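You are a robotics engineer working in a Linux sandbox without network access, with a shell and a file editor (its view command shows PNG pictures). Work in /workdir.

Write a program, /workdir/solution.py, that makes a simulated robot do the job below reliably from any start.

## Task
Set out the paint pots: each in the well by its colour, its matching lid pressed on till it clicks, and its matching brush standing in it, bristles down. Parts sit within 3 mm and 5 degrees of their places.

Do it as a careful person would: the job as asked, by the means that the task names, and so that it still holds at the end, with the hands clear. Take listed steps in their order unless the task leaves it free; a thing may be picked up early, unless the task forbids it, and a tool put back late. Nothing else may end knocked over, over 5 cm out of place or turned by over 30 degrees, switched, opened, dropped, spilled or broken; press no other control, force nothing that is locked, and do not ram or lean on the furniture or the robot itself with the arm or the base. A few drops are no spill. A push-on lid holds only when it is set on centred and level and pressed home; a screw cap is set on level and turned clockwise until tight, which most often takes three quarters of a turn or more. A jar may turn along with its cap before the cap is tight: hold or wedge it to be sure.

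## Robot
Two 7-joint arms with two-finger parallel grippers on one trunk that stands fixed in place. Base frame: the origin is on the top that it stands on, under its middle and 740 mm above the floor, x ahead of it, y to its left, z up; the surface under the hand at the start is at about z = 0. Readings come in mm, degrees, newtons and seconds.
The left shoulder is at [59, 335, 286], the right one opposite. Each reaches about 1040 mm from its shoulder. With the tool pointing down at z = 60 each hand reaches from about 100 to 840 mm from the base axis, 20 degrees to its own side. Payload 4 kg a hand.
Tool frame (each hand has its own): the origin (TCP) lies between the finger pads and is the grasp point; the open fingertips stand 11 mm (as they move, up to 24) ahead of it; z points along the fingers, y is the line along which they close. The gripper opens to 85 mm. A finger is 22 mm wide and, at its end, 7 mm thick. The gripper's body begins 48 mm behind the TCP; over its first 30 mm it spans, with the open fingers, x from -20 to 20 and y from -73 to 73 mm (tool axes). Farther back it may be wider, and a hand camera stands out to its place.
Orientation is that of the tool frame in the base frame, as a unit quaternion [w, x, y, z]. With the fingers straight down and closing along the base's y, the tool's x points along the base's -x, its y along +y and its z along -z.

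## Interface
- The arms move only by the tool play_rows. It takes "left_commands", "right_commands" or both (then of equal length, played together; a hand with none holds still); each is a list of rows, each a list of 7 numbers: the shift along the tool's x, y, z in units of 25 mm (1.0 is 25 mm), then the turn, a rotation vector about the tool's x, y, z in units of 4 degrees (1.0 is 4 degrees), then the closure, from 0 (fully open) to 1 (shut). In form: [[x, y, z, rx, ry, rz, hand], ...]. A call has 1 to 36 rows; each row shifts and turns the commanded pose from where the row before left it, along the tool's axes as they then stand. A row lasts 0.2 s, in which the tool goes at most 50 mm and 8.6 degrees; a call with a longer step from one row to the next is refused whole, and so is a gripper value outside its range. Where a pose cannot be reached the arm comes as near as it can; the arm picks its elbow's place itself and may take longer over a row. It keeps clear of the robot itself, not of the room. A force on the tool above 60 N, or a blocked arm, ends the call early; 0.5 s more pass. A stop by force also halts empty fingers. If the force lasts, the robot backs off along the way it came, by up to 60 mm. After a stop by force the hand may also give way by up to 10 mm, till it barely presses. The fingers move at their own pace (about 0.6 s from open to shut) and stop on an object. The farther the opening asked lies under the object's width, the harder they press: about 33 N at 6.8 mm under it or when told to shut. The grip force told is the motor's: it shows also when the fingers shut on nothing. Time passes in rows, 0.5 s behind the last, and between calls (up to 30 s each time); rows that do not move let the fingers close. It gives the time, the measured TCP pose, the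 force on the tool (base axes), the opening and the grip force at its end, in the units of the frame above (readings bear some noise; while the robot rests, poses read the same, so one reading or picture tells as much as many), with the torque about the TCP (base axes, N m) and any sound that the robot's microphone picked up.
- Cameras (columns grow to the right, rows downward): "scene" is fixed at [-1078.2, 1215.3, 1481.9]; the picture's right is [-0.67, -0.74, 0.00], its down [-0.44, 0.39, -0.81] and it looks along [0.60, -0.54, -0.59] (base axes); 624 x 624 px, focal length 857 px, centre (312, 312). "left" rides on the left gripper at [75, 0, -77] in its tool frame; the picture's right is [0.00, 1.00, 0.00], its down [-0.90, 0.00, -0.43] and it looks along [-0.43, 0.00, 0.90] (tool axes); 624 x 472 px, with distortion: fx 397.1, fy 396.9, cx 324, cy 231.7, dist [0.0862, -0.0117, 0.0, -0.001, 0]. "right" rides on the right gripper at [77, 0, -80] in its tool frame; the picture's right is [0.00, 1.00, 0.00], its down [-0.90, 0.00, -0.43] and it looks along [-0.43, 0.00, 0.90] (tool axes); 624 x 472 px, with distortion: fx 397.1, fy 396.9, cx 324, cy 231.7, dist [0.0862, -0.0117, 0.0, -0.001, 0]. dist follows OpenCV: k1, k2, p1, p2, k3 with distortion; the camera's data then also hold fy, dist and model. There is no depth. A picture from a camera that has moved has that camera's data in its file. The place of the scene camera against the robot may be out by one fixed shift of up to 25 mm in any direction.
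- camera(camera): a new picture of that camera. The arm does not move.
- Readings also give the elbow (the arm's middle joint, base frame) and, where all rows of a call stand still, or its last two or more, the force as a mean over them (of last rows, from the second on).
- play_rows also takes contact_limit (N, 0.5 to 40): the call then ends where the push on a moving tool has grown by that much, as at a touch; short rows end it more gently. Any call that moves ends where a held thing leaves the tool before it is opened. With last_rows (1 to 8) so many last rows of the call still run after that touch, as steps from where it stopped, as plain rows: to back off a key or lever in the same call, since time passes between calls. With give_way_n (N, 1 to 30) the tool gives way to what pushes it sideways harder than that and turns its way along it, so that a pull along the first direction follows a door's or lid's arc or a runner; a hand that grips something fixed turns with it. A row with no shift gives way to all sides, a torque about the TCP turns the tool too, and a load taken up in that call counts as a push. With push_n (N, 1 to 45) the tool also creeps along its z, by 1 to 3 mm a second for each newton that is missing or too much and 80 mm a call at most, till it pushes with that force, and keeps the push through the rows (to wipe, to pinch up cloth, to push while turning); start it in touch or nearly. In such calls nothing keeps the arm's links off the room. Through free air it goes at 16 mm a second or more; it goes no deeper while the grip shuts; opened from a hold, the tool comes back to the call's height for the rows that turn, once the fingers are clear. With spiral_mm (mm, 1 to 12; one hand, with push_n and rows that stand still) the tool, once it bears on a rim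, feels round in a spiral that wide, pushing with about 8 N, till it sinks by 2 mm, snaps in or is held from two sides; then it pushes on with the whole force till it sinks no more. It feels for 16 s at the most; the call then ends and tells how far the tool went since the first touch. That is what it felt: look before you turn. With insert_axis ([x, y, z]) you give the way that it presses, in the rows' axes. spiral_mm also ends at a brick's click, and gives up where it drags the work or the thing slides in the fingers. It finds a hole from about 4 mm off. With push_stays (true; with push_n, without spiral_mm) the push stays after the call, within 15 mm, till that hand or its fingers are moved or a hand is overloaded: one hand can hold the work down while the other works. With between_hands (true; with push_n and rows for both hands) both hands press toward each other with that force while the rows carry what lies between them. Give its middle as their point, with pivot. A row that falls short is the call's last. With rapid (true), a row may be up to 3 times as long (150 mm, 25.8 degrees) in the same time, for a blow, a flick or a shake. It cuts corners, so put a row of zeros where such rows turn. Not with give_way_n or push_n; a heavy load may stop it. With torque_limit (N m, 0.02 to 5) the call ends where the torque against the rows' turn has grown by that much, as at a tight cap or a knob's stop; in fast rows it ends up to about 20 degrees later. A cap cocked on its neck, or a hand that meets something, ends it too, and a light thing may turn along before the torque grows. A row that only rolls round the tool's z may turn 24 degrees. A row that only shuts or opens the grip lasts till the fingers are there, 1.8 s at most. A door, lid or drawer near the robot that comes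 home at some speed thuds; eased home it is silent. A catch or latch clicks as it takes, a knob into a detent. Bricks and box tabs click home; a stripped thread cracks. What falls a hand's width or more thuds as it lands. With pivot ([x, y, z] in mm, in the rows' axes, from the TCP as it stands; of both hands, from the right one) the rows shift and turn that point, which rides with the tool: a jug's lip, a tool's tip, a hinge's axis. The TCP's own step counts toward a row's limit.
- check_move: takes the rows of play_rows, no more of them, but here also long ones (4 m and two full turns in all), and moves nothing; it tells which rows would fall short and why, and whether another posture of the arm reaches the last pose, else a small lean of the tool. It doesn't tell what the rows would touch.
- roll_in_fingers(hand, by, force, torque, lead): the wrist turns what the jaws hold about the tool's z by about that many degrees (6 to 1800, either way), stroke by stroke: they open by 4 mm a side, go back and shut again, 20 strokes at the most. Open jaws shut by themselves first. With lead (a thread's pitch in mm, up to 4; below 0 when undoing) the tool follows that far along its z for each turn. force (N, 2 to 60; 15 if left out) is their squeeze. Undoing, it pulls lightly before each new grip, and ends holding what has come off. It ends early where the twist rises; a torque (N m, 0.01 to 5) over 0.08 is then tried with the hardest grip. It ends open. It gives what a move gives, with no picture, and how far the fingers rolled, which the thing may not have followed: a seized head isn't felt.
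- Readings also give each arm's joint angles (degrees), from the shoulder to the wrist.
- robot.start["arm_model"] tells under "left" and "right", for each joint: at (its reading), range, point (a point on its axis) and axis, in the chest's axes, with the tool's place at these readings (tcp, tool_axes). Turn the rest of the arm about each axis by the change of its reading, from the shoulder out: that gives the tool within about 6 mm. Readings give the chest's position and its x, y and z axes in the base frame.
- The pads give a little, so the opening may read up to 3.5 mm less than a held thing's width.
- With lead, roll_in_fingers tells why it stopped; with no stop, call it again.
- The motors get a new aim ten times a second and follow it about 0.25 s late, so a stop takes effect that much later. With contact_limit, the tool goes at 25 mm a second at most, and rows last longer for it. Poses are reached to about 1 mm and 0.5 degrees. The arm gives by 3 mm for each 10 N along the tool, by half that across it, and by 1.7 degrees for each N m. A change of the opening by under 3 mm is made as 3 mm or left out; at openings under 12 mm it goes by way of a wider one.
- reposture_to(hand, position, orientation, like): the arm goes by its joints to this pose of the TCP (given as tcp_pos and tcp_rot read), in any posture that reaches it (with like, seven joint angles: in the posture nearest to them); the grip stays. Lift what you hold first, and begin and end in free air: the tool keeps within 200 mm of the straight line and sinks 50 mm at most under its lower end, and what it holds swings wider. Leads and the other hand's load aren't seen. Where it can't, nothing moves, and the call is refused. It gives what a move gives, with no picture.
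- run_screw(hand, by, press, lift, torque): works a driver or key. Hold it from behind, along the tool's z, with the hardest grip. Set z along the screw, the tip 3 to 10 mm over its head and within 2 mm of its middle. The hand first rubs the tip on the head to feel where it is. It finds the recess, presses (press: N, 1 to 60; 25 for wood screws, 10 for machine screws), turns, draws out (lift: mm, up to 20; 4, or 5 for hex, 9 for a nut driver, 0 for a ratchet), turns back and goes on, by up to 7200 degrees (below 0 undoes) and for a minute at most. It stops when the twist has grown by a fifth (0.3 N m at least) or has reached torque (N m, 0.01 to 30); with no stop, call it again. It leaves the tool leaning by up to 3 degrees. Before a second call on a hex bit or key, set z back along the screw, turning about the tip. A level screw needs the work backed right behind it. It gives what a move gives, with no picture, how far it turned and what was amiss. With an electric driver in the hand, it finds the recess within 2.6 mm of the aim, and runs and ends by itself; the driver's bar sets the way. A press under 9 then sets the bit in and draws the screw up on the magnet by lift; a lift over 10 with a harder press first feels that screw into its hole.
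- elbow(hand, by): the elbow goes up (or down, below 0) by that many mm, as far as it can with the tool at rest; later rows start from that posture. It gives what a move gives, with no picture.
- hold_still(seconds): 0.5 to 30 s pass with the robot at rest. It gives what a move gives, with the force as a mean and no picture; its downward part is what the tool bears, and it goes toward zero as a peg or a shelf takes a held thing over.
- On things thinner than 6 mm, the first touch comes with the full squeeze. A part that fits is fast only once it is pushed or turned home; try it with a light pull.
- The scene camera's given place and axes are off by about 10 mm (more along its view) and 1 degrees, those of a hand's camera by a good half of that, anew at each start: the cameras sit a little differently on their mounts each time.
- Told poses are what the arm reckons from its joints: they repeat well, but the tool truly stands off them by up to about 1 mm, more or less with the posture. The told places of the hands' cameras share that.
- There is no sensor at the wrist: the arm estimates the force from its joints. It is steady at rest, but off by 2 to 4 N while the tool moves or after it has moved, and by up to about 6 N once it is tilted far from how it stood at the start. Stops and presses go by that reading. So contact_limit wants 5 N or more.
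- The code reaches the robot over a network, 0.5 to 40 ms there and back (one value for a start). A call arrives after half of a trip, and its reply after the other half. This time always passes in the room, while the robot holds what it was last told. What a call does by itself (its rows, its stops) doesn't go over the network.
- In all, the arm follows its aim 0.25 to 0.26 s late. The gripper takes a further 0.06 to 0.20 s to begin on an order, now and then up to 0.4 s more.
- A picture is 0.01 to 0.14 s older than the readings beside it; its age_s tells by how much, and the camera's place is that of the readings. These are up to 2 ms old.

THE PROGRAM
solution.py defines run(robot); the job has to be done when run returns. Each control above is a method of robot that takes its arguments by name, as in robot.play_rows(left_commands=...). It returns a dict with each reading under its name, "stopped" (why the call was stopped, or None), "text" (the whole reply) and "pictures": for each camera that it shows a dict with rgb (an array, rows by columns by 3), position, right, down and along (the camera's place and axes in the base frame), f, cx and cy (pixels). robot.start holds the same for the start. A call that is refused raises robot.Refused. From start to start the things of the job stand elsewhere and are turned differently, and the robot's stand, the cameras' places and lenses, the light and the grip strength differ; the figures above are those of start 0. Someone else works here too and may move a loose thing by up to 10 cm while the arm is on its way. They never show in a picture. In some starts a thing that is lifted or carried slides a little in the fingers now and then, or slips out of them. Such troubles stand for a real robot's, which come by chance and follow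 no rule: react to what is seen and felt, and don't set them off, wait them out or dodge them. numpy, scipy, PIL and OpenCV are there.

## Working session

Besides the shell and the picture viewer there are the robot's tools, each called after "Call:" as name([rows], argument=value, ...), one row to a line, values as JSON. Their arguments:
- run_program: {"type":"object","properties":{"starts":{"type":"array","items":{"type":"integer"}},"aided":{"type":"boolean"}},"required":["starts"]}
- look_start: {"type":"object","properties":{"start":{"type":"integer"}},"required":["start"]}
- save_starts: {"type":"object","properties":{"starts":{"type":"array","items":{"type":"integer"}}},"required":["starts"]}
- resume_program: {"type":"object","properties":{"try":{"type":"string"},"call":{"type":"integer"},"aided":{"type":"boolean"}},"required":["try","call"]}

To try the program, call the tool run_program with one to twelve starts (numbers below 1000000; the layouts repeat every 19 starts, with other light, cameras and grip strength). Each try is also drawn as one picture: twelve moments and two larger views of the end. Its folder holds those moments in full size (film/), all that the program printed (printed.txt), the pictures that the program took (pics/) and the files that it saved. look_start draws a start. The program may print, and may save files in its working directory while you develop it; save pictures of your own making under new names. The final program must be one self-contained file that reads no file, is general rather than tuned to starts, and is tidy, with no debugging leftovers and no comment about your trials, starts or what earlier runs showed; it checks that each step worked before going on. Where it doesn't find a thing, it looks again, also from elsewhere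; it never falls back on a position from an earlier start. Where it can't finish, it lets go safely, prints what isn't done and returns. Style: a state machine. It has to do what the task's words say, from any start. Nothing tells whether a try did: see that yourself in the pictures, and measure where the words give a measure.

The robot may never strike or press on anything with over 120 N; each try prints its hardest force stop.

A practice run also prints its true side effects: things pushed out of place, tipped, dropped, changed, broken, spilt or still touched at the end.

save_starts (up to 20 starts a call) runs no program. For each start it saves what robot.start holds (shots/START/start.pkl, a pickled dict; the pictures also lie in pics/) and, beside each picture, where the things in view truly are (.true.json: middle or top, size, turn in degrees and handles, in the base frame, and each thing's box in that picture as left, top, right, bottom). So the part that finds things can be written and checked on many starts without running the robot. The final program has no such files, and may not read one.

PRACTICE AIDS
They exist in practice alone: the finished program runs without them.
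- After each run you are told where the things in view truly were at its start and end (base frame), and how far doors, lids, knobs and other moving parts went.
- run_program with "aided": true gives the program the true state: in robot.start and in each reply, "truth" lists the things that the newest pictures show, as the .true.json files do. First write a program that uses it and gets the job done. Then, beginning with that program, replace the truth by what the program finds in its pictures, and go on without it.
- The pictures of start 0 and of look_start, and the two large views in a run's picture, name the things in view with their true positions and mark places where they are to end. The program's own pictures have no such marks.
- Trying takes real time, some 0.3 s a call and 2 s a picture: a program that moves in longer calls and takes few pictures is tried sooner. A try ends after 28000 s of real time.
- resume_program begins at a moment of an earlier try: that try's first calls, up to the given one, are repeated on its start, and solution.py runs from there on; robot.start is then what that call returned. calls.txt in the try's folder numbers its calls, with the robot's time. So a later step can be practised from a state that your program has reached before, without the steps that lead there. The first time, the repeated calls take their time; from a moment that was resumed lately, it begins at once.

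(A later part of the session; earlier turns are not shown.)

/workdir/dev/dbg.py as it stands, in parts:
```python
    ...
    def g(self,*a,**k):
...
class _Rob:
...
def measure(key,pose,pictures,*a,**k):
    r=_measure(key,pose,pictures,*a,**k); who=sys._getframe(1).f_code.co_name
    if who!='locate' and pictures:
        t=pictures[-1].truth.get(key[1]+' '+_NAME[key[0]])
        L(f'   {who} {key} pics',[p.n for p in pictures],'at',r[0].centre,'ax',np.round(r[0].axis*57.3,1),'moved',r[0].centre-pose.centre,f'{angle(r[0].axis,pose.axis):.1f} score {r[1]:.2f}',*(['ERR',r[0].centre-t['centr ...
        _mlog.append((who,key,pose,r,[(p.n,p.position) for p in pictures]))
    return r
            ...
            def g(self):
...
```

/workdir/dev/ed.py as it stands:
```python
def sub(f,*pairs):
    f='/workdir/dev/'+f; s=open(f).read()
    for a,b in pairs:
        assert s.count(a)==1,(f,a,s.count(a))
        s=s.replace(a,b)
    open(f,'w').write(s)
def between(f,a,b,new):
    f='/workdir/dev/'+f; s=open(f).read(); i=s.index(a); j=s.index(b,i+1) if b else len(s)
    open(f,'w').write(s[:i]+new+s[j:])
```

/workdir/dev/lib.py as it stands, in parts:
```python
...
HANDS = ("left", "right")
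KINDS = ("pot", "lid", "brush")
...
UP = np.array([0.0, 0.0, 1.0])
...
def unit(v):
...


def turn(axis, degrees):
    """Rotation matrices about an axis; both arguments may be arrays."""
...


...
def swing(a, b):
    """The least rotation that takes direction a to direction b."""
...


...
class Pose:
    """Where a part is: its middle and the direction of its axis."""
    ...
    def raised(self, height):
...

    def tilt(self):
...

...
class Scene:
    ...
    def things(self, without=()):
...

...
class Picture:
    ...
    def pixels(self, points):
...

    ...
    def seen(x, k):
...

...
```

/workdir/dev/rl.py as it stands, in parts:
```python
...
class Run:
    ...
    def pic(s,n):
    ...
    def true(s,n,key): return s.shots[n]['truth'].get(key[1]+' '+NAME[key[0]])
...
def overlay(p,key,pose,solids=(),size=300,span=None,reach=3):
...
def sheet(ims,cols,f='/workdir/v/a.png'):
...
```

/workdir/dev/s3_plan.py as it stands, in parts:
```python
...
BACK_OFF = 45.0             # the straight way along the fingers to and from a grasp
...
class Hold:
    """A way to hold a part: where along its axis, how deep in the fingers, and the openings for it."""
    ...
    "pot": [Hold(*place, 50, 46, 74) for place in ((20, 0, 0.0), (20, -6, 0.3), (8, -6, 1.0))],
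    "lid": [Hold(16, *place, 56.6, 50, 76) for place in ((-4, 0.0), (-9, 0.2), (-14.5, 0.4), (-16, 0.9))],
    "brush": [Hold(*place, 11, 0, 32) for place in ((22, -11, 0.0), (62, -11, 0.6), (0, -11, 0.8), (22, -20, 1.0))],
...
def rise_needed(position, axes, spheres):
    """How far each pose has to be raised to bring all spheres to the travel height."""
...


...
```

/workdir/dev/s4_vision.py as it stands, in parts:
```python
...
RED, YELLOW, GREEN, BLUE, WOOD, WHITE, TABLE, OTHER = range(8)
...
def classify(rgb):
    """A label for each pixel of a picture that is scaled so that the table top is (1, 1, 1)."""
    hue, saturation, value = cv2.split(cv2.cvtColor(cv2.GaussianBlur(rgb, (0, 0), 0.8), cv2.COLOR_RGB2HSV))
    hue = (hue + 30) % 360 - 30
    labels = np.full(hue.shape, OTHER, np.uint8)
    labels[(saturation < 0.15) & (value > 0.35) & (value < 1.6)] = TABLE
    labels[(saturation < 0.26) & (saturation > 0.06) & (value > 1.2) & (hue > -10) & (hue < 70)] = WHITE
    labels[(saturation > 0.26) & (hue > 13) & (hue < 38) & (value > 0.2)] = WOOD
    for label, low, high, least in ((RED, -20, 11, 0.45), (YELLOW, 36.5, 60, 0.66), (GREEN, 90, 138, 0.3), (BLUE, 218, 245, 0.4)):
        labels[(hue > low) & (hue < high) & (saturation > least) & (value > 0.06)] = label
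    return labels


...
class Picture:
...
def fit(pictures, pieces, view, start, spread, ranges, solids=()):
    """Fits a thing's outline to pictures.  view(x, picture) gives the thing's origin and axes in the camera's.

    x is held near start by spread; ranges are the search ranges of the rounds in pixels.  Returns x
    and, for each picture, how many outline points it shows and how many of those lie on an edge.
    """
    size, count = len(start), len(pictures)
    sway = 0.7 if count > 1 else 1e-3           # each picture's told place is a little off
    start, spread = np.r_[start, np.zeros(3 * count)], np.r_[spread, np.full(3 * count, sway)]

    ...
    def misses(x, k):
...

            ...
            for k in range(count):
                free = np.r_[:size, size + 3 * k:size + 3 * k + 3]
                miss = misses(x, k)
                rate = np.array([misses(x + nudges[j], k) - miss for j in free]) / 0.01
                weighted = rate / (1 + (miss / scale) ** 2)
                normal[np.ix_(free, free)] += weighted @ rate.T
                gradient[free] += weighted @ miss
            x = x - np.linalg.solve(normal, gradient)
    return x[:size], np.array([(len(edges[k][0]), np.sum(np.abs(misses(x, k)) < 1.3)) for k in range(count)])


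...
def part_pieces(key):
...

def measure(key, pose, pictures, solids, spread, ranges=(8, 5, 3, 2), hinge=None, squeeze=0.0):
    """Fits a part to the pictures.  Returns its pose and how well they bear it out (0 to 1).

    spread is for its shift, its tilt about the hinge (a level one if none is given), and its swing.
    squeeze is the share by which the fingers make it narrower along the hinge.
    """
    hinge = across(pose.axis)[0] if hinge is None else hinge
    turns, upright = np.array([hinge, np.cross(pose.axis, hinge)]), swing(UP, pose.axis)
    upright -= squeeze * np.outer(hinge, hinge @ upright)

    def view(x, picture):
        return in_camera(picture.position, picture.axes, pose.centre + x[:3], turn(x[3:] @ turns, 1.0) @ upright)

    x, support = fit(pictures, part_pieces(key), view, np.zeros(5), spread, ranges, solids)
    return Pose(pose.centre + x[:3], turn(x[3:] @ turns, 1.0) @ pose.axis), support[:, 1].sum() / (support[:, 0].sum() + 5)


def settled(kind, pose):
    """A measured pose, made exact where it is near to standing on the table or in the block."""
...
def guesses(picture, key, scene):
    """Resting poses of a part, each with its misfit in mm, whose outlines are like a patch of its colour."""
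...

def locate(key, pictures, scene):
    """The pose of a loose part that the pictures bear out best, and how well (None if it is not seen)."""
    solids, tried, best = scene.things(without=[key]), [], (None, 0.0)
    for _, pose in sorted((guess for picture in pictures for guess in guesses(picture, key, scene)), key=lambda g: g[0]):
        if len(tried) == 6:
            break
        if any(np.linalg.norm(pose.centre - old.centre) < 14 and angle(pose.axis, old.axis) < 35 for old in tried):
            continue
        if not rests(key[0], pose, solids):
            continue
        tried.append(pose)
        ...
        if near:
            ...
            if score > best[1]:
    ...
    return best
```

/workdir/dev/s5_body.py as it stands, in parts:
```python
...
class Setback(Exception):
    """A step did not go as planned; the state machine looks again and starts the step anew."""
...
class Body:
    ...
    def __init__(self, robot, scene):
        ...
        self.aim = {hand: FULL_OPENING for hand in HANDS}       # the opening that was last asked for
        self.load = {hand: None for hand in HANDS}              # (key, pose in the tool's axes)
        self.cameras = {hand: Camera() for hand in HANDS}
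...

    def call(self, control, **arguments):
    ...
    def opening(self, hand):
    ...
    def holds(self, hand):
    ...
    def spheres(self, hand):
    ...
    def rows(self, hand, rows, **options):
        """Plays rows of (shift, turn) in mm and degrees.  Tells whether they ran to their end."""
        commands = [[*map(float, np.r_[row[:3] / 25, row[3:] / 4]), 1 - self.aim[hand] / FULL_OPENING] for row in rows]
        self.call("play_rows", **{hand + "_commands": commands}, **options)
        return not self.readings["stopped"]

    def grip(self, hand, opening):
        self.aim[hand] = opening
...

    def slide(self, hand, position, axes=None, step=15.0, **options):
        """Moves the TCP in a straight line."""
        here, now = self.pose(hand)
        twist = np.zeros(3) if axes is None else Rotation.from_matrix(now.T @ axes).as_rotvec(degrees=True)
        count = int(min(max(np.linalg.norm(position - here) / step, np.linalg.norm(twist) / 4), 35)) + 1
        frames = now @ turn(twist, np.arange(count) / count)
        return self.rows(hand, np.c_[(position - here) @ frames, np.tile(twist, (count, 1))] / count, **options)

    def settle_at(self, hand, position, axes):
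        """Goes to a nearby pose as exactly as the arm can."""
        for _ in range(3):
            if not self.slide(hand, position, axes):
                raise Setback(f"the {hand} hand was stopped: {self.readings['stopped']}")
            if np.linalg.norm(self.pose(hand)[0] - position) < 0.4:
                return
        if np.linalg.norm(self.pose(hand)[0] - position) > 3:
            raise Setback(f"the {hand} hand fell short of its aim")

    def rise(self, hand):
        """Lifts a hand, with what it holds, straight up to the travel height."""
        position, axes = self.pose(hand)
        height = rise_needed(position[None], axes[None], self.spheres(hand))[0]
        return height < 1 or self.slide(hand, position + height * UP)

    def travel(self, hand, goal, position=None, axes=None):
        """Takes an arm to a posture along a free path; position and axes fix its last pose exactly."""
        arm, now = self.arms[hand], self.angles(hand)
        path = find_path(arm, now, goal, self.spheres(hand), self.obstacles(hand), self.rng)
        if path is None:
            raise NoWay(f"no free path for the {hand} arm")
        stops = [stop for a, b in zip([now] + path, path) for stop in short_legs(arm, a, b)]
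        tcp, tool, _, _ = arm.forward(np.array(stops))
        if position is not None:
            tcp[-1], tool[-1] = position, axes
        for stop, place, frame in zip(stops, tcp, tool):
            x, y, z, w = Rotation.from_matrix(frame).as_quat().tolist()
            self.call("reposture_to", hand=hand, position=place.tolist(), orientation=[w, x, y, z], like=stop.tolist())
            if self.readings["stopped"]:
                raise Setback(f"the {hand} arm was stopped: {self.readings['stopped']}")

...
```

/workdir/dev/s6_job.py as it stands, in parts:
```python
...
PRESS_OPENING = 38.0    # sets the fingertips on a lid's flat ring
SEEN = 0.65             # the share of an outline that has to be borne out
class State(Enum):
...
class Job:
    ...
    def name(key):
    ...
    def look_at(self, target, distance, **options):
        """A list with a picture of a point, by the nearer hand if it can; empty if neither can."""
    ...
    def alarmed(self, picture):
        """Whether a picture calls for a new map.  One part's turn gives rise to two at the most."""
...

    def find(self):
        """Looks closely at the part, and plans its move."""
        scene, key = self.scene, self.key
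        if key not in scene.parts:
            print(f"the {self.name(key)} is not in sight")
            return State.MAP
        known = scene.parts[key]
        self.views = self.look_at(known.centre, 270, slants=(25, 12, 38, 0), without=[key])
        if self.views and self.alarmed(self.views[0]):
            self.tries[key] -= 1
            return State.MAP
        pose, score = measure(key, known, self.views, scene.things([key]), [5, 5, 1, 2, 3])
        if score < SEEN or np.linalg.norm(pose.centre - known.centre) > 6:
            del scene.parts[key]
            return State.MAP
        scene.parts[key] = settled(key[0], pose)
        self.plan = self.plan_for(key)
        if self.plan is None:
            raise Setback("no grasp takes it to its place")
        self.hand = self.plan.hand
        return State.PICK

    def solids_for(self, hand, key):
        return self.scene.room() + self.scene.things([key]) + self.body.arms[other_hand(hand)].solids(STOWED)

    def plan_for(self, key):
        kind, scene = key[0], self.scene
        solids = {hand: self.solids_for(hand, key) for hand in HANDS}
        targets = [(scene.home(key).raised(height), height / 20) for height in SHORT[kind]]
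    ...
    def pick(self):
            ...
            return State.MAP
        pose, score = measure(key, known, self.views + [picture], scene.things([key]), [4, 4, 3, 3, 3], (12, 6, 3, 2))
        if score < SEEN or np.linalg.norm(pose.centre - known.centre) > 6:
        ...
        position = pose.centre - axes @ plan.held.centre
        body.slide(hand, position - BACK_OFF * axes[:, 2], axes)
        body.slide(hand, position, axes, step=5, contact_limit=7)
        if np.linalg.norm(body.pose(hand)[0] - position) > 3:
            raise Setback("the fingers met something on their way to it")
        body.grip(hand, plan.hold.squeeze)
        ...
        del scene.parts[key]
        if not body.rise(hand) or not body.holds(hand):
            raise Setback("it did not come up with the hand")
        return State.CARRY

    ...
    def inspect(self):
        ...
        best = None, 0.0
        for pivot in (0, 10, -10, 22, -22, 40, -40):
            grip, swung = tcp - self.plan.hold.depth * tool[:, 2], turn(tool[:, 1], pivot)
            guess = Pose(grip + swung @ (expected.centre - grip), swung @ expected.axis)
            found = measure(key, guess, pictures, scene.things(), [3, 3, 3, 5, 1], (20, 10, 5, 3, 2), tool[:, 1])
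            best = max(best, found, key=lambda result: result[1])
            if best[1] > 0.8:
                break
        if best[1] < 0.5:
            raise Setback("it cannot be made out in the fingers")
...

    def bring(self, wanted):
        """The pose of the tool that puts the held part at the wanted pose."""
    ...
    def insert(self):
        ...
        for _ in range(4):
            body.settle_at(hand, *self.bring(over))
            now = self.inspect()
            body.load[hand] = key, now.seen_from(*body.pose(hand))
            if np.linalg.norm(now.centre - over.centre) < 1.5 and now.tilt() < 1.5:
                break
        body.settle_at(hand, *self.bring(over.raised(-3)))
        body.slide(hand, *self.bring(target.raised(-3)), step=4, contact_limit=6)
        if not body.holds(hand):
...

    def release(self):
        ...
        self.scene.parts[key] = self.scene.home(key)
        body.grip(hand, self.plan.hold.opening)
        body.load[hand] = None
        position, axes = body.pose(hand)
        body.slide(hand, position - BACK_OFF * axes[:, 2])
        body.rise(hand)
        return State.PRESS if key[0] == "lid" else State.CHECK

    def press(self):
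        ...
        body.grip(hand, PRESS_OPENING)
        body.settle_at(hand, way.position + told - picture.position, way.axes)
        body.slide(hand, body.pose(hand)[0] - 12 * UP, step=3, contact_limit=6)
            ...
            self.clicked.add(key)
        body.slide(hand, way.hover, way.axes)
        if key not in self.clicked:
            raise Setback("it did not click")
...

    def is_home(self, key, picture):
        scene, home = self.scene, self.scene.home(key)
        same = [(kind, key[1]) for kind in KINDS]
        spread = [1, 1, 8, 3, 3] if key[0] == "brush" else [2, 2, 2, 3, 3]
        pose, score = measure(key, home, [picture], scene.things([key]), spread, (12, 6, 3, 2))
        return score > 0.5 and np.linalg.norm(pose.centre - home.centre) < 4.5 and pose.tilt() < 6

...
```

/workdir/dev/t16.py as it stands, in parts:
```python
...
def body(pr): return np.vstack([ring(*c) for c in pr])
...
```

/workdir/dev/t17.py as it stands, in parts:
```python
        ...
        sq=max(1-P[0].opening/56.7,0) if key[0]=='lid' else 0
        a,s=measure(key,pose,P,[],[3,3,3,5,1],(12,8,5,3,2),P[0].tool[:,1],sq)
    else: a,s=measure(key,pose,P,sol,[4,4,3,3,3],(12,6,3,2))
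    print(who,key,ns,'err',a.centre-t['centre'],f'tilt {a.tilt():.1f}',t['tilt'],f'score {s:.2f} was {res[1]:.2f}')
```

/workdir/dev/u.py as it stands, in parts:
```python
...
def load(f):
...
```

View /workdir/v/a.png

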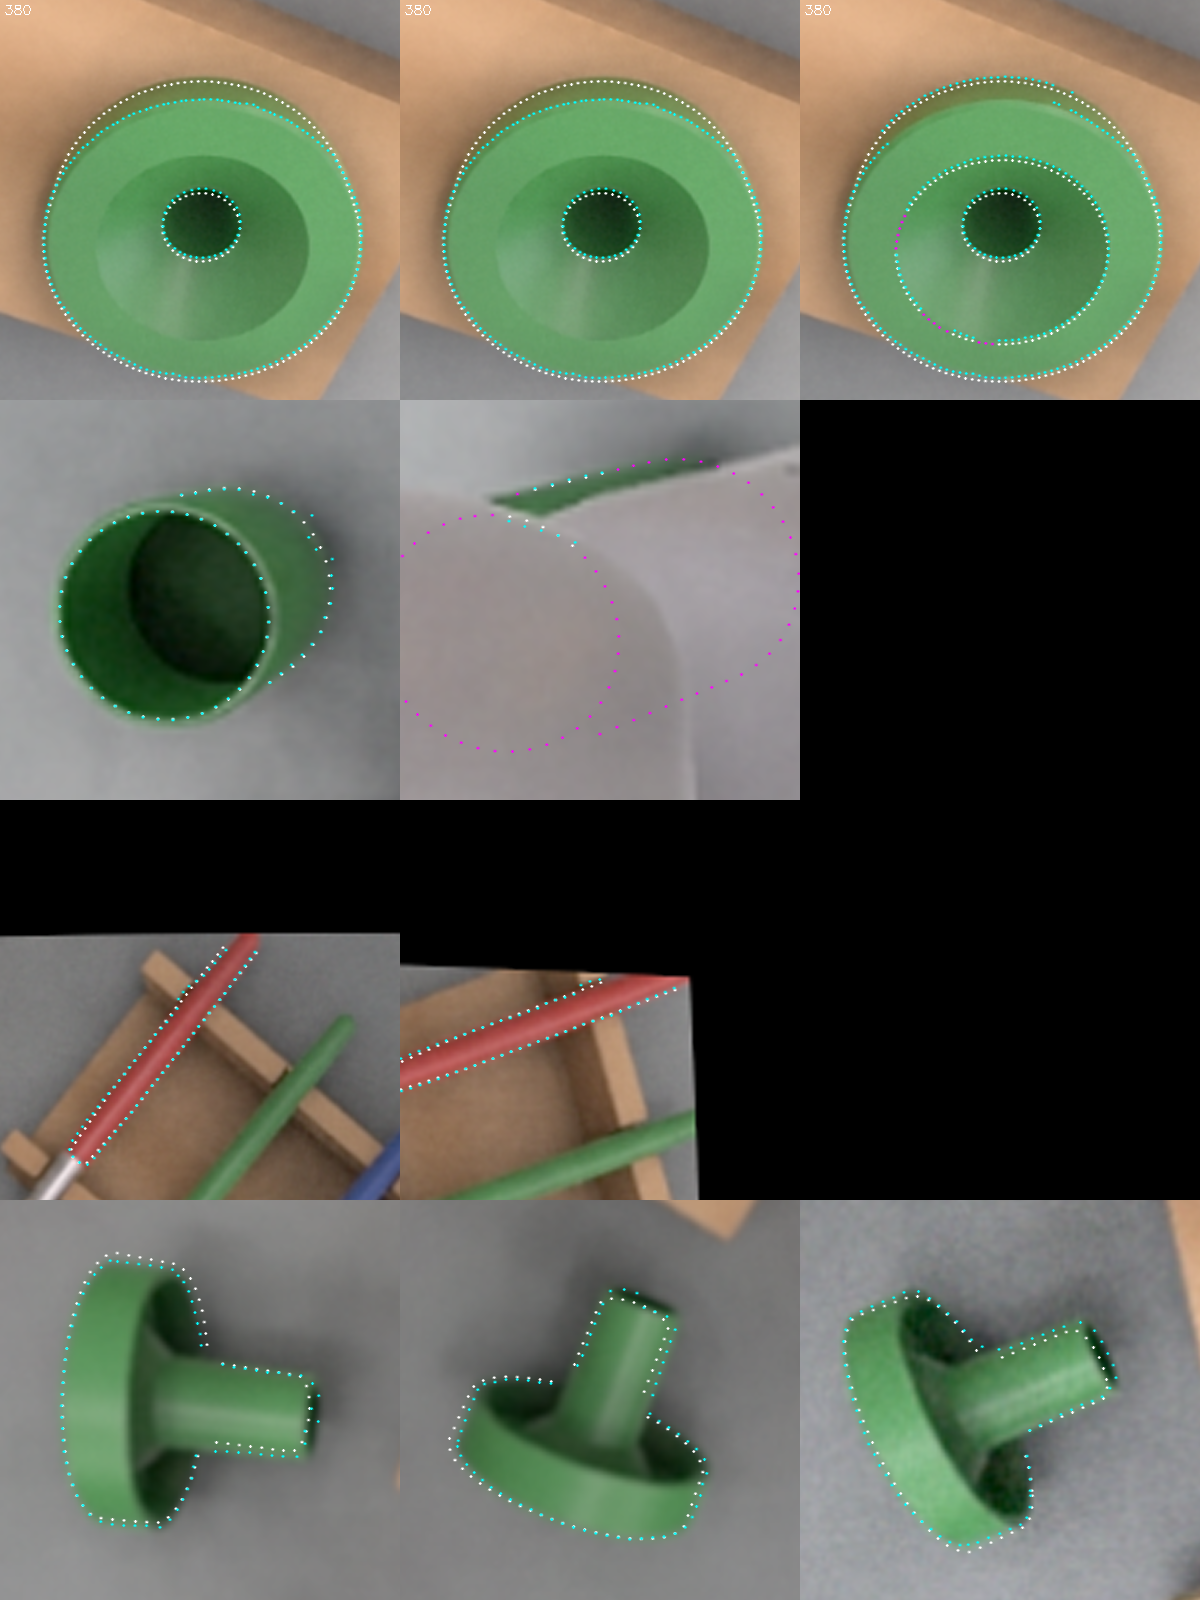

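```bash
cd /workdir/dev; cat > t19.py <<'P'
from rl import *
r=Run('009')
np.set_printoptions(precision=2)
for n,key,s,rad in ((380,('lid','green'),9.3,28.2),(387,('lid','green'),9.3,28.2),(249,('pot','blue'),-28,24.7),(327,('lid','yellow'),9.3,28.2),(281,('lid','red'),9.3,28.2)):
    p=r.pic(n); c=np.array(r.true(n,key)['centre']); d=unit((p.position-c)*[1,1,0])
    u=p.pixels(c+s*UP+rad*d); u=np.round(u).astype(int)
    h=cv2.cvtColor(cv2.GaussianBlur(p.rgb,(0,0),.8),cv2.COLOR_RGB2HSV)[u[1]-6:u[1]+18:2,u[0]+10]
    print(n,key); print(h[:,0].astype(int)); print(h[:,1]); print(h[:,2])
P
python3 t19.py
```

```text
380 ('lid', 'green')
[ 26  26  30  50  77  83  84  89 106 117 120 120]
[0.51 0.5  0.48 0.48 0.53 0.54 0.54 0.54 0.49 0.47 0.48 0.5 ]
[1.28 1.26 1.19 0.85 0.73 0.75 0.78 0.82 1.02 1.13 1.12 1.11]
387 ('lid', 'green')
[ 97  97  98  98 103 114 119 120 120 120 120 120]
[0.44 0.46 0.46 0.45 0.47 0.48 0.49 0.5  0.51 0.51 0.51 0.51]
[0.86 0.86 0.86 0.86 0.87 0.98 1.03 1.04 1.04 1.05 1.04 1.03]
249 ('pot', 'blue')
[ 29  22 337 259 247 243 241 240 237 235 234 232]
[0.42 0.37 0.18 0.24 0.32 0.33 0.34 0.38 0.4  0.44 0.48 0.51]
[0.44 0.43 0.45 0.64 0.73 0.77 0.81 0.83 0.85 0.89 0.89 0.89]
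327 ('lid', 'yellow')
[26 27 27 31 36 39 40 40 41 42 42 43]
[0.58 0.59 0.6  0.67 0.78 0.83 0.84 0.83 0.83 0.79 0.8  0.79]
[0.79 0.76 0.75 0.8  0.93 1.02 1.09 1.16 1.26 1.43 1.51 1.58]
281 ('lid', 'red')
[22 23 24 21 14 10  9  9  7  4  2  1]
[0.51 0.52 0.53 0.56 0.66 0.73 0.74 0.74 0.74 0.72 0.7  0.68]
[0.93 0.88 0.84 0.82 0.85 0.9  0.95 1.01 1.06 1.14 1.24 1.35]
```

```bash
cd /workdir/dev; cat > e.py <<'P'
from ed import *
sub('s4_vision.py',
('(GREEN, 90, 138, 0.3), (BLUE, 218, 245, 0.4)','(GREEN, 64, 138, 0.3), (BLUE, 218, 256, 0.3)'),
('''def measure(key, pose, pictures, solids, spread, ranges=(8, 5, 3, 2), hinge=None, squeeze=0.0):''','''def measure(key, pose, pictures, solids, spread, reach=8, hinge=None, squeeze=0.0):'''),
('''    spread is for its shift, its tilt about the hinge (a level one if none is given), and its swing.
    squeeze is the share by which the fingers make it narrower along the hinge.
''','''    spread is for its shift, its tilt about the hinge (a level one if none is given), and its swing;
    reach is the search range in pixels, and squeeze the share by which it is narrowed along the hinge.
'''),
('''    x, support = fit(pictures, part_pieces(key), view, np.zeros(5), spread, ranges, solids)
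    return Pose(pose.centre + x[:3], turn(x[3:] @ turns, 1.0) @ pose.axis), support[:, 1].sum() / (support[:, 0].sum() + 5)
''','''    results = []
    for ranges in ((reach, reach / 2 + 2, 5, 3, 2), (5, 4, 3, 2)):
        x, support = fit(pictures, part_pieces(key), view, np.zeros(5), spread, ranges, solids)
        shown, agreeing = support.sum(axis=0)
        results.append((Pose(pose.centre + x[:3], turn(x[3:] @ turns, 1.0) @ pose.axis), agreeing / (shown + 5)))
        if not 0.25 < results[0][1] < 0.85:
            break
    return max(results, key=lambda result: result[1])
'''),
('''    """Fits a thing's outline''','''    """Fits a thing's outline'''),
('''np.sum(np.abs(misses(x, k)) < 1.3)) for k in range(count)])''','''np.sum(np.abs(misses(x, k)) < 1.3)) for k in range(count)]).reshape(-1, 2)'''),
('''def locate(key, pictures, scene):
    """The pose of a loose part that the pictures bear out best, and how well (None if it is not seen)."""
    solids, tried, best = scene.things(without=[key]), [], (None, 0.0)
    for _, pose in sorted((guess for picture in pictures for guess in guesses(picture, key, scene)), key=lambda g: g[0]):
        if len(tried) == 6:
            break
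''','''def locate(key, pictures, scene):
    """The pose of a loose part that the pictures bear out best, and how well (None if it is not seen)."""
    solids, tried, best = scene.things(without=[key]), [], (None, 0.0)
    poses = [(0.0, scene.parts[key])] if key in scene.parts else []
    for _, pose in sorted(poses + [guess for picture in pictures for guess in guesses(picture, key, scene)], key=lambda g: g[0]):
        if len(tried) == 6 or best[1] > 0.92:
            break
'''))
sub('s5_body.py',
('''        self.load = {''','''        self.goal = {hand: None for hand in HANDS}              # the pose that was last asked for
        self.load = {'''),
('''        self.call("play_rows", **{hand + "_commands": commands}, **options)
''','''        self.call("play_rows", **{hand + "_commands": commands}, **options)
        if self.readings["stopped"] or "push_n" in options:
            self.goal[hand] = None
'''))
between('s5_body.py','    def slide(','    def travel(','''    def slide(self, hand, position, axes=None, step=15.0, **options):
        """Moves the TCP in a straight line.  Tells whether it got there."""
        here, now = self.pose(hand)
        if self.goal[hand] and np.linalg.norm(self.goal[hand][0] - here) < 2:
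            here, now = self.goal[hand]
        self.goal[hand] = position, now if axes is None else axes
        twist = Rotation.from_matrix(now.T @ self.goal[hand][1]).as_rotvec(degrees=True)
        count = int(min(max(np.linalg.norm(position - here) / step, np.linalg.norm(twist) / 4), 35)) + 1
        frames = now @ turn(twist, np.arange(count) / count)
        ran = self.rows(hand, np.c_[(position - here) @ frames, np.tile(twist, (count, 1))] / count, **options)
        return ran and np.linalg.norm(self.pose(hand)[0] - position) < 3

    def move(self, hand, position, axes=None, **options):
        """A slide that has to get there."""
        if not self.slide(hand, position, axes, **options):
            raise Setback(f"the {hand} hand fell short of its aim: {self.readings['stopped'] or 'out of reach'}")

    def rise(self, hand):
        """Lifts a hand, with what it holds, straight up to the travel height."""
        for _ in range(3):
            position, axes = self.pose(hand)
            height = rise_needed(position[None], axes[None], self.spheres(hand))[0]
            if height < 3 or self.slide(hand, position + height * UP):
                return

    def let_go(self, hand, opening):
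        """Opens the fingers and draws them back."""
        self.load[hand] = None
        self.grip(hand, opening)
        position, axes = self.pose(hand)
        self.slide(hand, position - BACK_OFF * axes[:, 2])
        self.rise(hand)

''')
sub('s5_body.py',('''            self.call("reposture_to", hand=hand, position=place.tolist(), orientation=[w, x, y, z], like=stop.tolist())
''','''            self.call("reposture_to", hand=hand, position=place.tolist(), orientation=[w, x, y, z], like=stop.tolist())
            self.goal[hand] = place, frame
'''))
between('s6_job.py','    def find(','    def solids_for(','''    def find(self):
        """Looks closely at the part, and plans its move."""
        scene, key = self.scene, self.key
        if key not in scene.parts:
            print(f"the {self.name(key)} is not in sight")
            return State.MAP
        self.views = []
        for _ in range(3):
            known = scene.parts[key]
            self.views += self.look_at(known.centre, 270, slants=(25, 12, 38, 0), without=[key],
                                       unlike=self.views[-1].axes[2] if self.views else None)
            pose, score = locate(key, self.views, scene)
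            if score > SEEN:
                scene.parts[key] = settled(key[0], pose)
                if np.linalg.norm(pose.centre - known.centre) < 5:
                    break
        else:
            return State.MAP
        if self.alarmed(self.views[-1]):
            self.tries[key] -= 1
            return State.MAP
        self.plan = self.plan_for(key)
        if self.plan is None:
            raise Setback("no grasp takes it to its place")
        self.hand = self.plan.hand
        return State.PICK

''')
sub('s6_job.py',
('[4, 4, 3, 3, 3], (12, 6, 3, 2))','[4, 4, 3, 3, 3], 12)'),
('''        body.slide(hand, position - BACK_OFF * axes[:, 2], axes)
        body.slide(hand, position, axes, step=5, contact_limit=7)
        if np.linalg.norm(body.pose(hand)[0] - position) > 3:
''','''        body.move(hand, position - BACK_OFF * axes[:, 2], axes)
        body.slide(hand, position, axes, step=5, contact_limit=7)
        if np.linalg.norm(body.pose(hand)[0] - position) > 3:
'''),
('''        if not body.rise(hand) or not body.holds(hand):
''','''        body.rise(hand)
        if not body.holds(hand):
'''),
('''        for pivot in (0, 10, -10, 22, -22, 40, -40):
            grip, swung = tcp - self.plan.hold.depth * tool[:, 2], turn(tool[:, 1], pivot)
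            guess = Pose(grip + swung @ (expected.centre - grip), swung @ expected.axis)
            found = measure(key, guess, pictures, scene.things(), [3, 3, 3, 5, 1], (20, 10, 5, 3, 2), tool[:, 1])
            best = max(best, found, key=lambda result: result[1])
            if best[1] > 0.8:
                break
''','''        squeeze = max(1 - body.opening(hand) / self.plan.hold.width, 0) if key[0] == "lid" else 0.0
        for pivot, drop in product((0, 10, -10, 22, -22, 40, -40), (0, 7, 14)):
            grip, swung = tcp - self.plan.hold.depth * tool[:, 2], turn(tool[:, 1], pivot)
            guess = Pose(grip + swung @ (expected.centre - grip), swung @ expected.axis).raised(-drop)
            found = measure(key, guess, pictures, scene.things(), [3, 3, 3, 5, 1], 16, tool[:, 1], squeeze)
            best = max(best, found, key=lambda result: result[1])
            if best[1] > 0.7:
                break
'''),
('''            body.settle_at(hand, *self.bring(over))
''','''            body.move(hand, *self.bring(over), step=10, contact_limit=8)
'''),
('''np.linalg.norm(now.centre - over.centre) < 1.5 and now.tilt() < 1.5:''','''np.linalg.norm(now.centre - over.centre) < 2 and now.tilt() < 2.5:'''),
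('''        body.settle_at(hand, *self.bring(over.raised(-3)))
''','''        body.move(hand, *self.bring(over.raised(-3)))
'''),
('''        body.grip(hand, self.plan.hold.opening)
        body.load[hand] = None
        position, axes = body.pose(hand)
        body.slide(hand, position - BACK_OFF * axes[:, 2])
        body.rise(hand)
''','''        body.let_go(hand, self.plan.hold.opening)
'''),
('body.settle_at(hand, way.position + told','body.move(hand, way.position + told'),
('''        body.slide(hand, way.hover, way.axes)
        if key not in self.clicked:''','''        body.let_go(hand, PRESS_OPENING + 4)
        if key not in self.clicked:'''),
('''        same = [(kind, key[1]) for kind in KINDS]
''',''),
('spread, (12, 6, 3, 2))','spread, 12)'),
)
sub('s3_plan.py',('Hold(16, *place, 56.6, 50, 76)','Hold(16, *place, 56.7, 50, 76)'))
sub('dbg.py',("if who!='locate' and pictures:","if (who!='locate' or sys._getframe(2).f_code.co_name=='find') and pictures and (r[1]>.5 or who not in('locate','inspect')):"))
P
python3 e.py; sed -i 's/(12,8,5,3,2)/16/; s/(12,6,3,2)/12/' t17.py; ./build.sh dev/dbg.py; python3 t17.py 009 | awk '$(NF-2)<0.8'; python3 t6b.py '00[78]_start*' 2>&1 | tail -20 | cut -c1-220
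```

```text
1699 solution.py
is_home ('lid', 'red') [319] err [0.5 0.5 0.6] tilt 0.1 0 score 0.77 was 0.62
inspect ('lid', 'yellow') [344] err [0.2 0.8 1.1] tilt 0.2 0 score 0.79 was 0.58
inspect ('lid', 'yellow') [354] err [-0.4  0.4  1. ] tilt 0.4 0 score 0.76 was 0.58
press ('lid', 'yellow') [362] err [-0.2  1.   1. ] tilt 0.1 0 score 0.76 was 0.69
is_home ('lid', 'yellow') [371] err [0.1 0.6 0.7] tilt 0.1 0 score 0.76 was 0.61
inspect ('lid', 'green') [399] err [  3.3   4.  -14.3] tilt 4.3 35 score 0.18 was 0.30
inspect ('lid', 'green') [404] err [  4.6   2.  -19.4] tilt 0.2 39 score 0.20 was 0.12
inspect ('lid', 'green') [408] err [-3.8 -2.2 -9.5] tilt 4.8 39 score 0.15 was 0.14
inspect ('lid', 'green') [411] err [ -3.1  -2.2 -10.2] tilt 3.4 39 score 0.12 was 0.15
inspect ('lid', 'green') [414] err [ -3.9  -1.2 -10.3] tilt 3.8 39 score 0.14 was 0.15
inspect ('lid', 'green') [418] err [-0.7  0.5 -0.4] tilt 0.1 1 score 0.74 was 0.55
inspect ('lid', 'green') [421] err [ 2.8  7.  -3.7] tilt 1.3 3 score 0.69 was 0.69
inspect ('lid', 'green') [424] err [-0.2  2.6 -0.5] tilt 4.1 4 score 0.37 was 0.35
inspect ('lid', 'green') [428] err [ 3.1  7.1 -3.2] tilt 0.2 4 score 0.68 was 0.69
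inspect ('lid', 'green') [433] err [-1.6  3.4 -1. ] tilt 4.1 4 score 0.40 was 0.35
0 
7 
1  | lid green 0.87  0.7  4.0 -8.8 t 54/90
10  | pot green 0.51 -1.8 -0.5  0.1 t  0/ 0
2 
3 
4 
5 
6  | brush red 0.90 -38.0 -25.7  0.1 t 89/90
8 
9 
```

```bash
cd /workdir/dev; cat > t20.py <<'P'
from rl import *
r=Run('009'); ims=[]; seen=set()
for who,key,pose,res,pics in r.d['mlog']:
    n=pics[0][0]
    if n in(418,421,424) and n not in seen:
        seen.add(n); p=r.pic(n); p.position=pics[0][1]
        a,s=measure(key,Pose(**pose),[p],[],[3,3,3,5,1],16,p.tool[:,1],0); print(n,a,s,r.true(n,key),p.tcp,p.tool.round(2).tolist(),p.opening)
        ims.append(overlay(p,key,a,size=450,span=50,reach=2))
sheet(ims,3)
P
python3 t20.py
```

```text
418 Pose(centre=array([310.4, -19.5, 116.5]), axis=array([-0.,  0.,  1.])) 0.7607361963190185 {'name': 'green funnel lid', 'centre': [311.0, -20.0, 117.0], 'size': [57.0, 57.0, 45.0], 'yaw': -59.0, 'tilt': 1, 'foot_top_z': [94.0, 140.0]} [309.6 -21.2 126.2] [[-0.53, -0.77, 0.37], [-0.61, 0.64, 0.46], [-0.59, 0.02, -0.81]] 56.4
421 Pose(centre=array([310.7, -18.9, 115.3]), axis=array([0., 0., 1.])) 0.6923076923076923 {'name': 'green funnel lid', 'centre': [308.0, -26.0, 119.0], 'size': [57.0, 57.0, 45.0], 'yaw': -49.0, 'tilt': 3, 'foot_top_z': [95.0, 143.0]} [306.5 -27.7 128. ] [[-0.4, -0.87, 0.3], [-0.67, 0.5, 0.54], [-0.62, 0.02, -0.78]] 56.4
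424 Pose(centre=array([305.6, -27.3,  68.8]), axis=array([-0. , -0.1,  1. ])) 0.37423312883435583 {'name': 'green funnel lid', 'centre': [307.0, -27.0, 69.0], 'size': [57.0, 57.0, 45.0], 'yaw': -49.0, 'tilt': 4, 'foot_top_z': [44.0, 94.0]} [305.7 -29.4  78.2] [[-0.4, -0.87, 0.3], [-0.66, 0.5, 0.56], [-0.64, 0.02, -0.77]] 56.4
```

View /workdir/v/a.png

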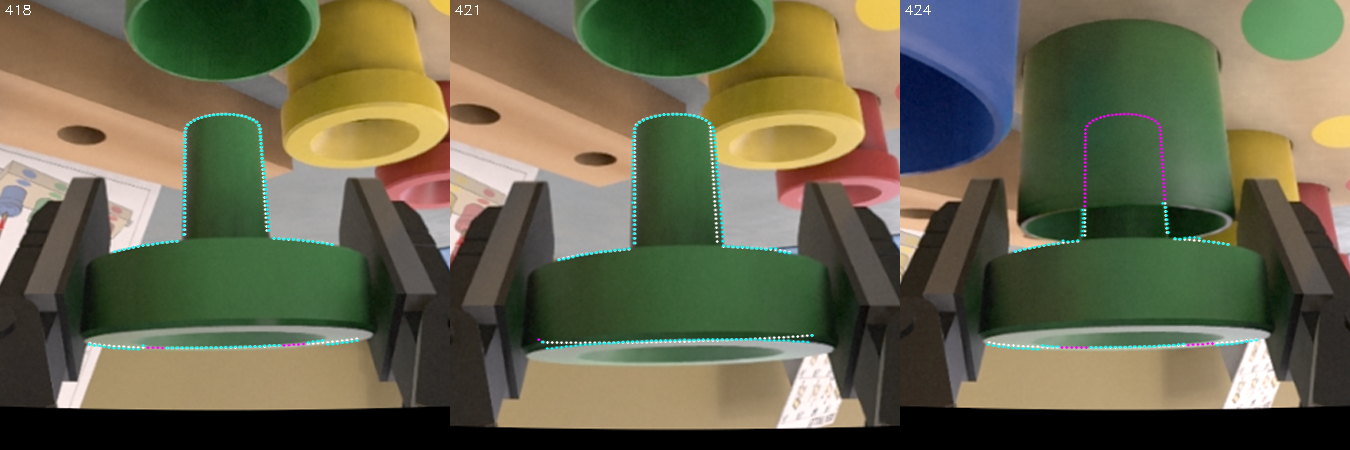

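Call:
run_program(starts=[16,3], aided=true)

```text
start 16: the program crashed; ended at 819 s after 525 calls; force stops 0; side effects: none; picture: runs/011_start16/film.png
truly, at the start (base frame, mm): red paint pot middle [371.0, 304.0, 30.0], turned 144.0 degrees; red chubby brush middle [361.0, -411.0, 24.0], turned -122.0 degrees; yellow paint pot middle [224.0, 459.0, 30.0], turned 59.0 degrees; yellow chubby brush middle [440.0, -283.0, 24.0], turned -122.0 degrees; green paint pot middle [328.0, 425.0, 30.0], turned -81.0 degrees; green chubby brush middle [388.0, -368.0, 24.0], turned -122.0 degrees; blue paint pot middle [235.0, 240.0, 30.0], turned -43.0 degrees; blue chubby brush middle [413.0, -327.0, 24.0], turned -122.0 degrees; red funnel lid middle [444.0, 36.0, 29.0], turned -82.0 degrees; yellow funnel lid middle [465.0, -123.0, 29.0], turned -82.0 degrees; green funnel lid middle [434.0, 115.0, 29.0], turned -82.0 degrees; blue funnel lid middle [455.0, -43.0, 29.0], turned -82.0 degrees; lid block middle [450.0, -4.0, 19.0], turned -82.0 degrees; leaflet middle [649.0, -18.0, 133.0], turned -86.0 degrees; brush rest middle [400.0, -347.0, 13.0], turned -122.0 degrees
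truly, at the end (base frame, mm): red paint pot middle [310.0, 140.0, 38.0], turned 145.0 degrees; red chubby brush middle [314.0, 140.0, 98.0], turned -52.0 degrees; yellow paint pot middle [310.0, 60.0, 38.0], turned 79.0 degrees; yellow chubby brush middle [306.0, 58.0, 98.0], turned 129.0 degrees; green paint pot middle [310.0, -20.0, 38.0], turned -81.0 degrees; green chubby brush middle [310.0, -21.0, 98.0], turned 120.0 degrees; blue paint pot middle [310.0, -100.0, 38.0], turned -103.0 degrees; blue chubby brush middle [311.0, -96.0, 98.0], turned 97.0 degrees; red funnel lid middle [310.0, 140.0, 50.0], turned -52.0 degrees; yellow funnel lid middle [310.0, 60.0, 50.0], turned -82.0 degrees; green funnel lid middle [310.0, -20.0, 50.0], turned -83.0 degrees; blue funnel lid middle [310.0, -100.0, 50.0], turned -93.0 degrees; brush rest middle [401.0, -347.0, 13.0], turned -122.0 degrees; lid block middle [450.0, -4.0, 19.0], turned -82.0 degrees; leaflet middle [649.0, -18.0, 133.0], turned -86.0 degrees
find yellow brush: no free path for the left arm
Traceback (most recent call last):
  File "solution.py", line 1692, in run
    try: job.run()
         ~~~~~~~^^
  File "solution.py", line 1297, in run
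    self.end()
    ~~~~~~~~^^
  File "solution.py", line 1620, in end
    self.body.stow(hand)
    ~~~~~~~~~~~~~~^^^^^^
  File "solution.py", line 1211, in stow
    self.travel(hand, STOWED)
    ~~~~~~~~~~~^^^^^^^^^^^^^^
  File "solution.py", line 1197, in travel
    raise NoWay(f"no free path for the {hand} arm")
<run_path>.NoWay: no free path for the left arm

start 3: the program ran to its end; ended at 964 s after 581 calls; force stops 0; side effects: none; picture: runs/011_start3/film.png
truly, at the start (base frame, mm): red paint pot middle [427.0, 255.0, 30.0], turned -28.0 degrees; red chubby brush middle [229.0, -357.0, 24.0], turned -85.0 degrees; yellow paint pot middle [377.0, 406.0, 30.0], turned -151.0 degrees; yellow chubby brush middle [215.0, -207.0, 24.0], turned -85.0 degrees; green paint pot middle [275.0, 420.0, 30.0], turned -122.0 degrees; green chubby brush middle [224.0, -307.0, 24.0], turned -85.0 degrees; blue paint pot middle [212.0, 306.0, 30.0], turned -21.0 degrees; blue chubby brush middle [220.0, -259.0, 24.0], turned -85.0 degrees; red funnel lid middle [430.0, 60.0, 29.0], turned -90.0 degrees; yellow funnel lid middle [408.0, -180.0, 23.0], turned -167.0 degrees; green funnel lid middle [430.0, 140.0, 29.0], turned -90.0 degrees; blue funnel lid middle [430.0, -20.0, 29.0], turned -90.0 degrees; lid block middle [430.0, 20.0, 19.0], turned -90.0 degrees; leaflet middle [645.0, 9.0, 133.0], turned -98.0 degrees; brush rest middle [222.0, -283.0, 13.0], turned -85.0 degrees
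truly, at the end (base frame, mm): red paint pot middle [310.0, 140.0, 38.0], turned 22.0 degrees; red chubby brush middle [309.0, 140.0, 98.0], turned -15.0 degrees; yellow paint pot middle [310.0, 60.0, 38.0], turned 129.0 degrees; yellow chubby brush middle [309.0, 60.0, 98.0], turned 127.0 degrees; green paint pot middle [310.0, -20.0, 38.0], turned -141.0 degrees; green chubby brush middle [308.0, -20.0, 98.0], turned 136.0 degrees; blue paint pot middle [310.0, -100.0, 38.0], turned -51.0 degrees; blue chubby brush middle [309.0, -97.0, 98.0], turned 85.0 degrees; red funnel lid middle [310.0, 140.0, 50.0], turned -81.0 degrees; yellow funnel lid middle [310.0, 60.0, 50.0], turned -159.0 degrees; green funnel lid middle [310.0, -20.0, 50.0], turned -100.0 degrees; blue funnel lid middle [310.0, -100.0, 50.0], turned -97.0 degrees
find green brush: no free path for the left arm
find blue brush: reposture_to was refused: it found no way there; nothing moved
map blue brush: reposture_to was refused: it found no way there; nothing moved
map blue brush: reposture_to was refused: it found no way there; nothing moved
All four paint pots are set out.
```

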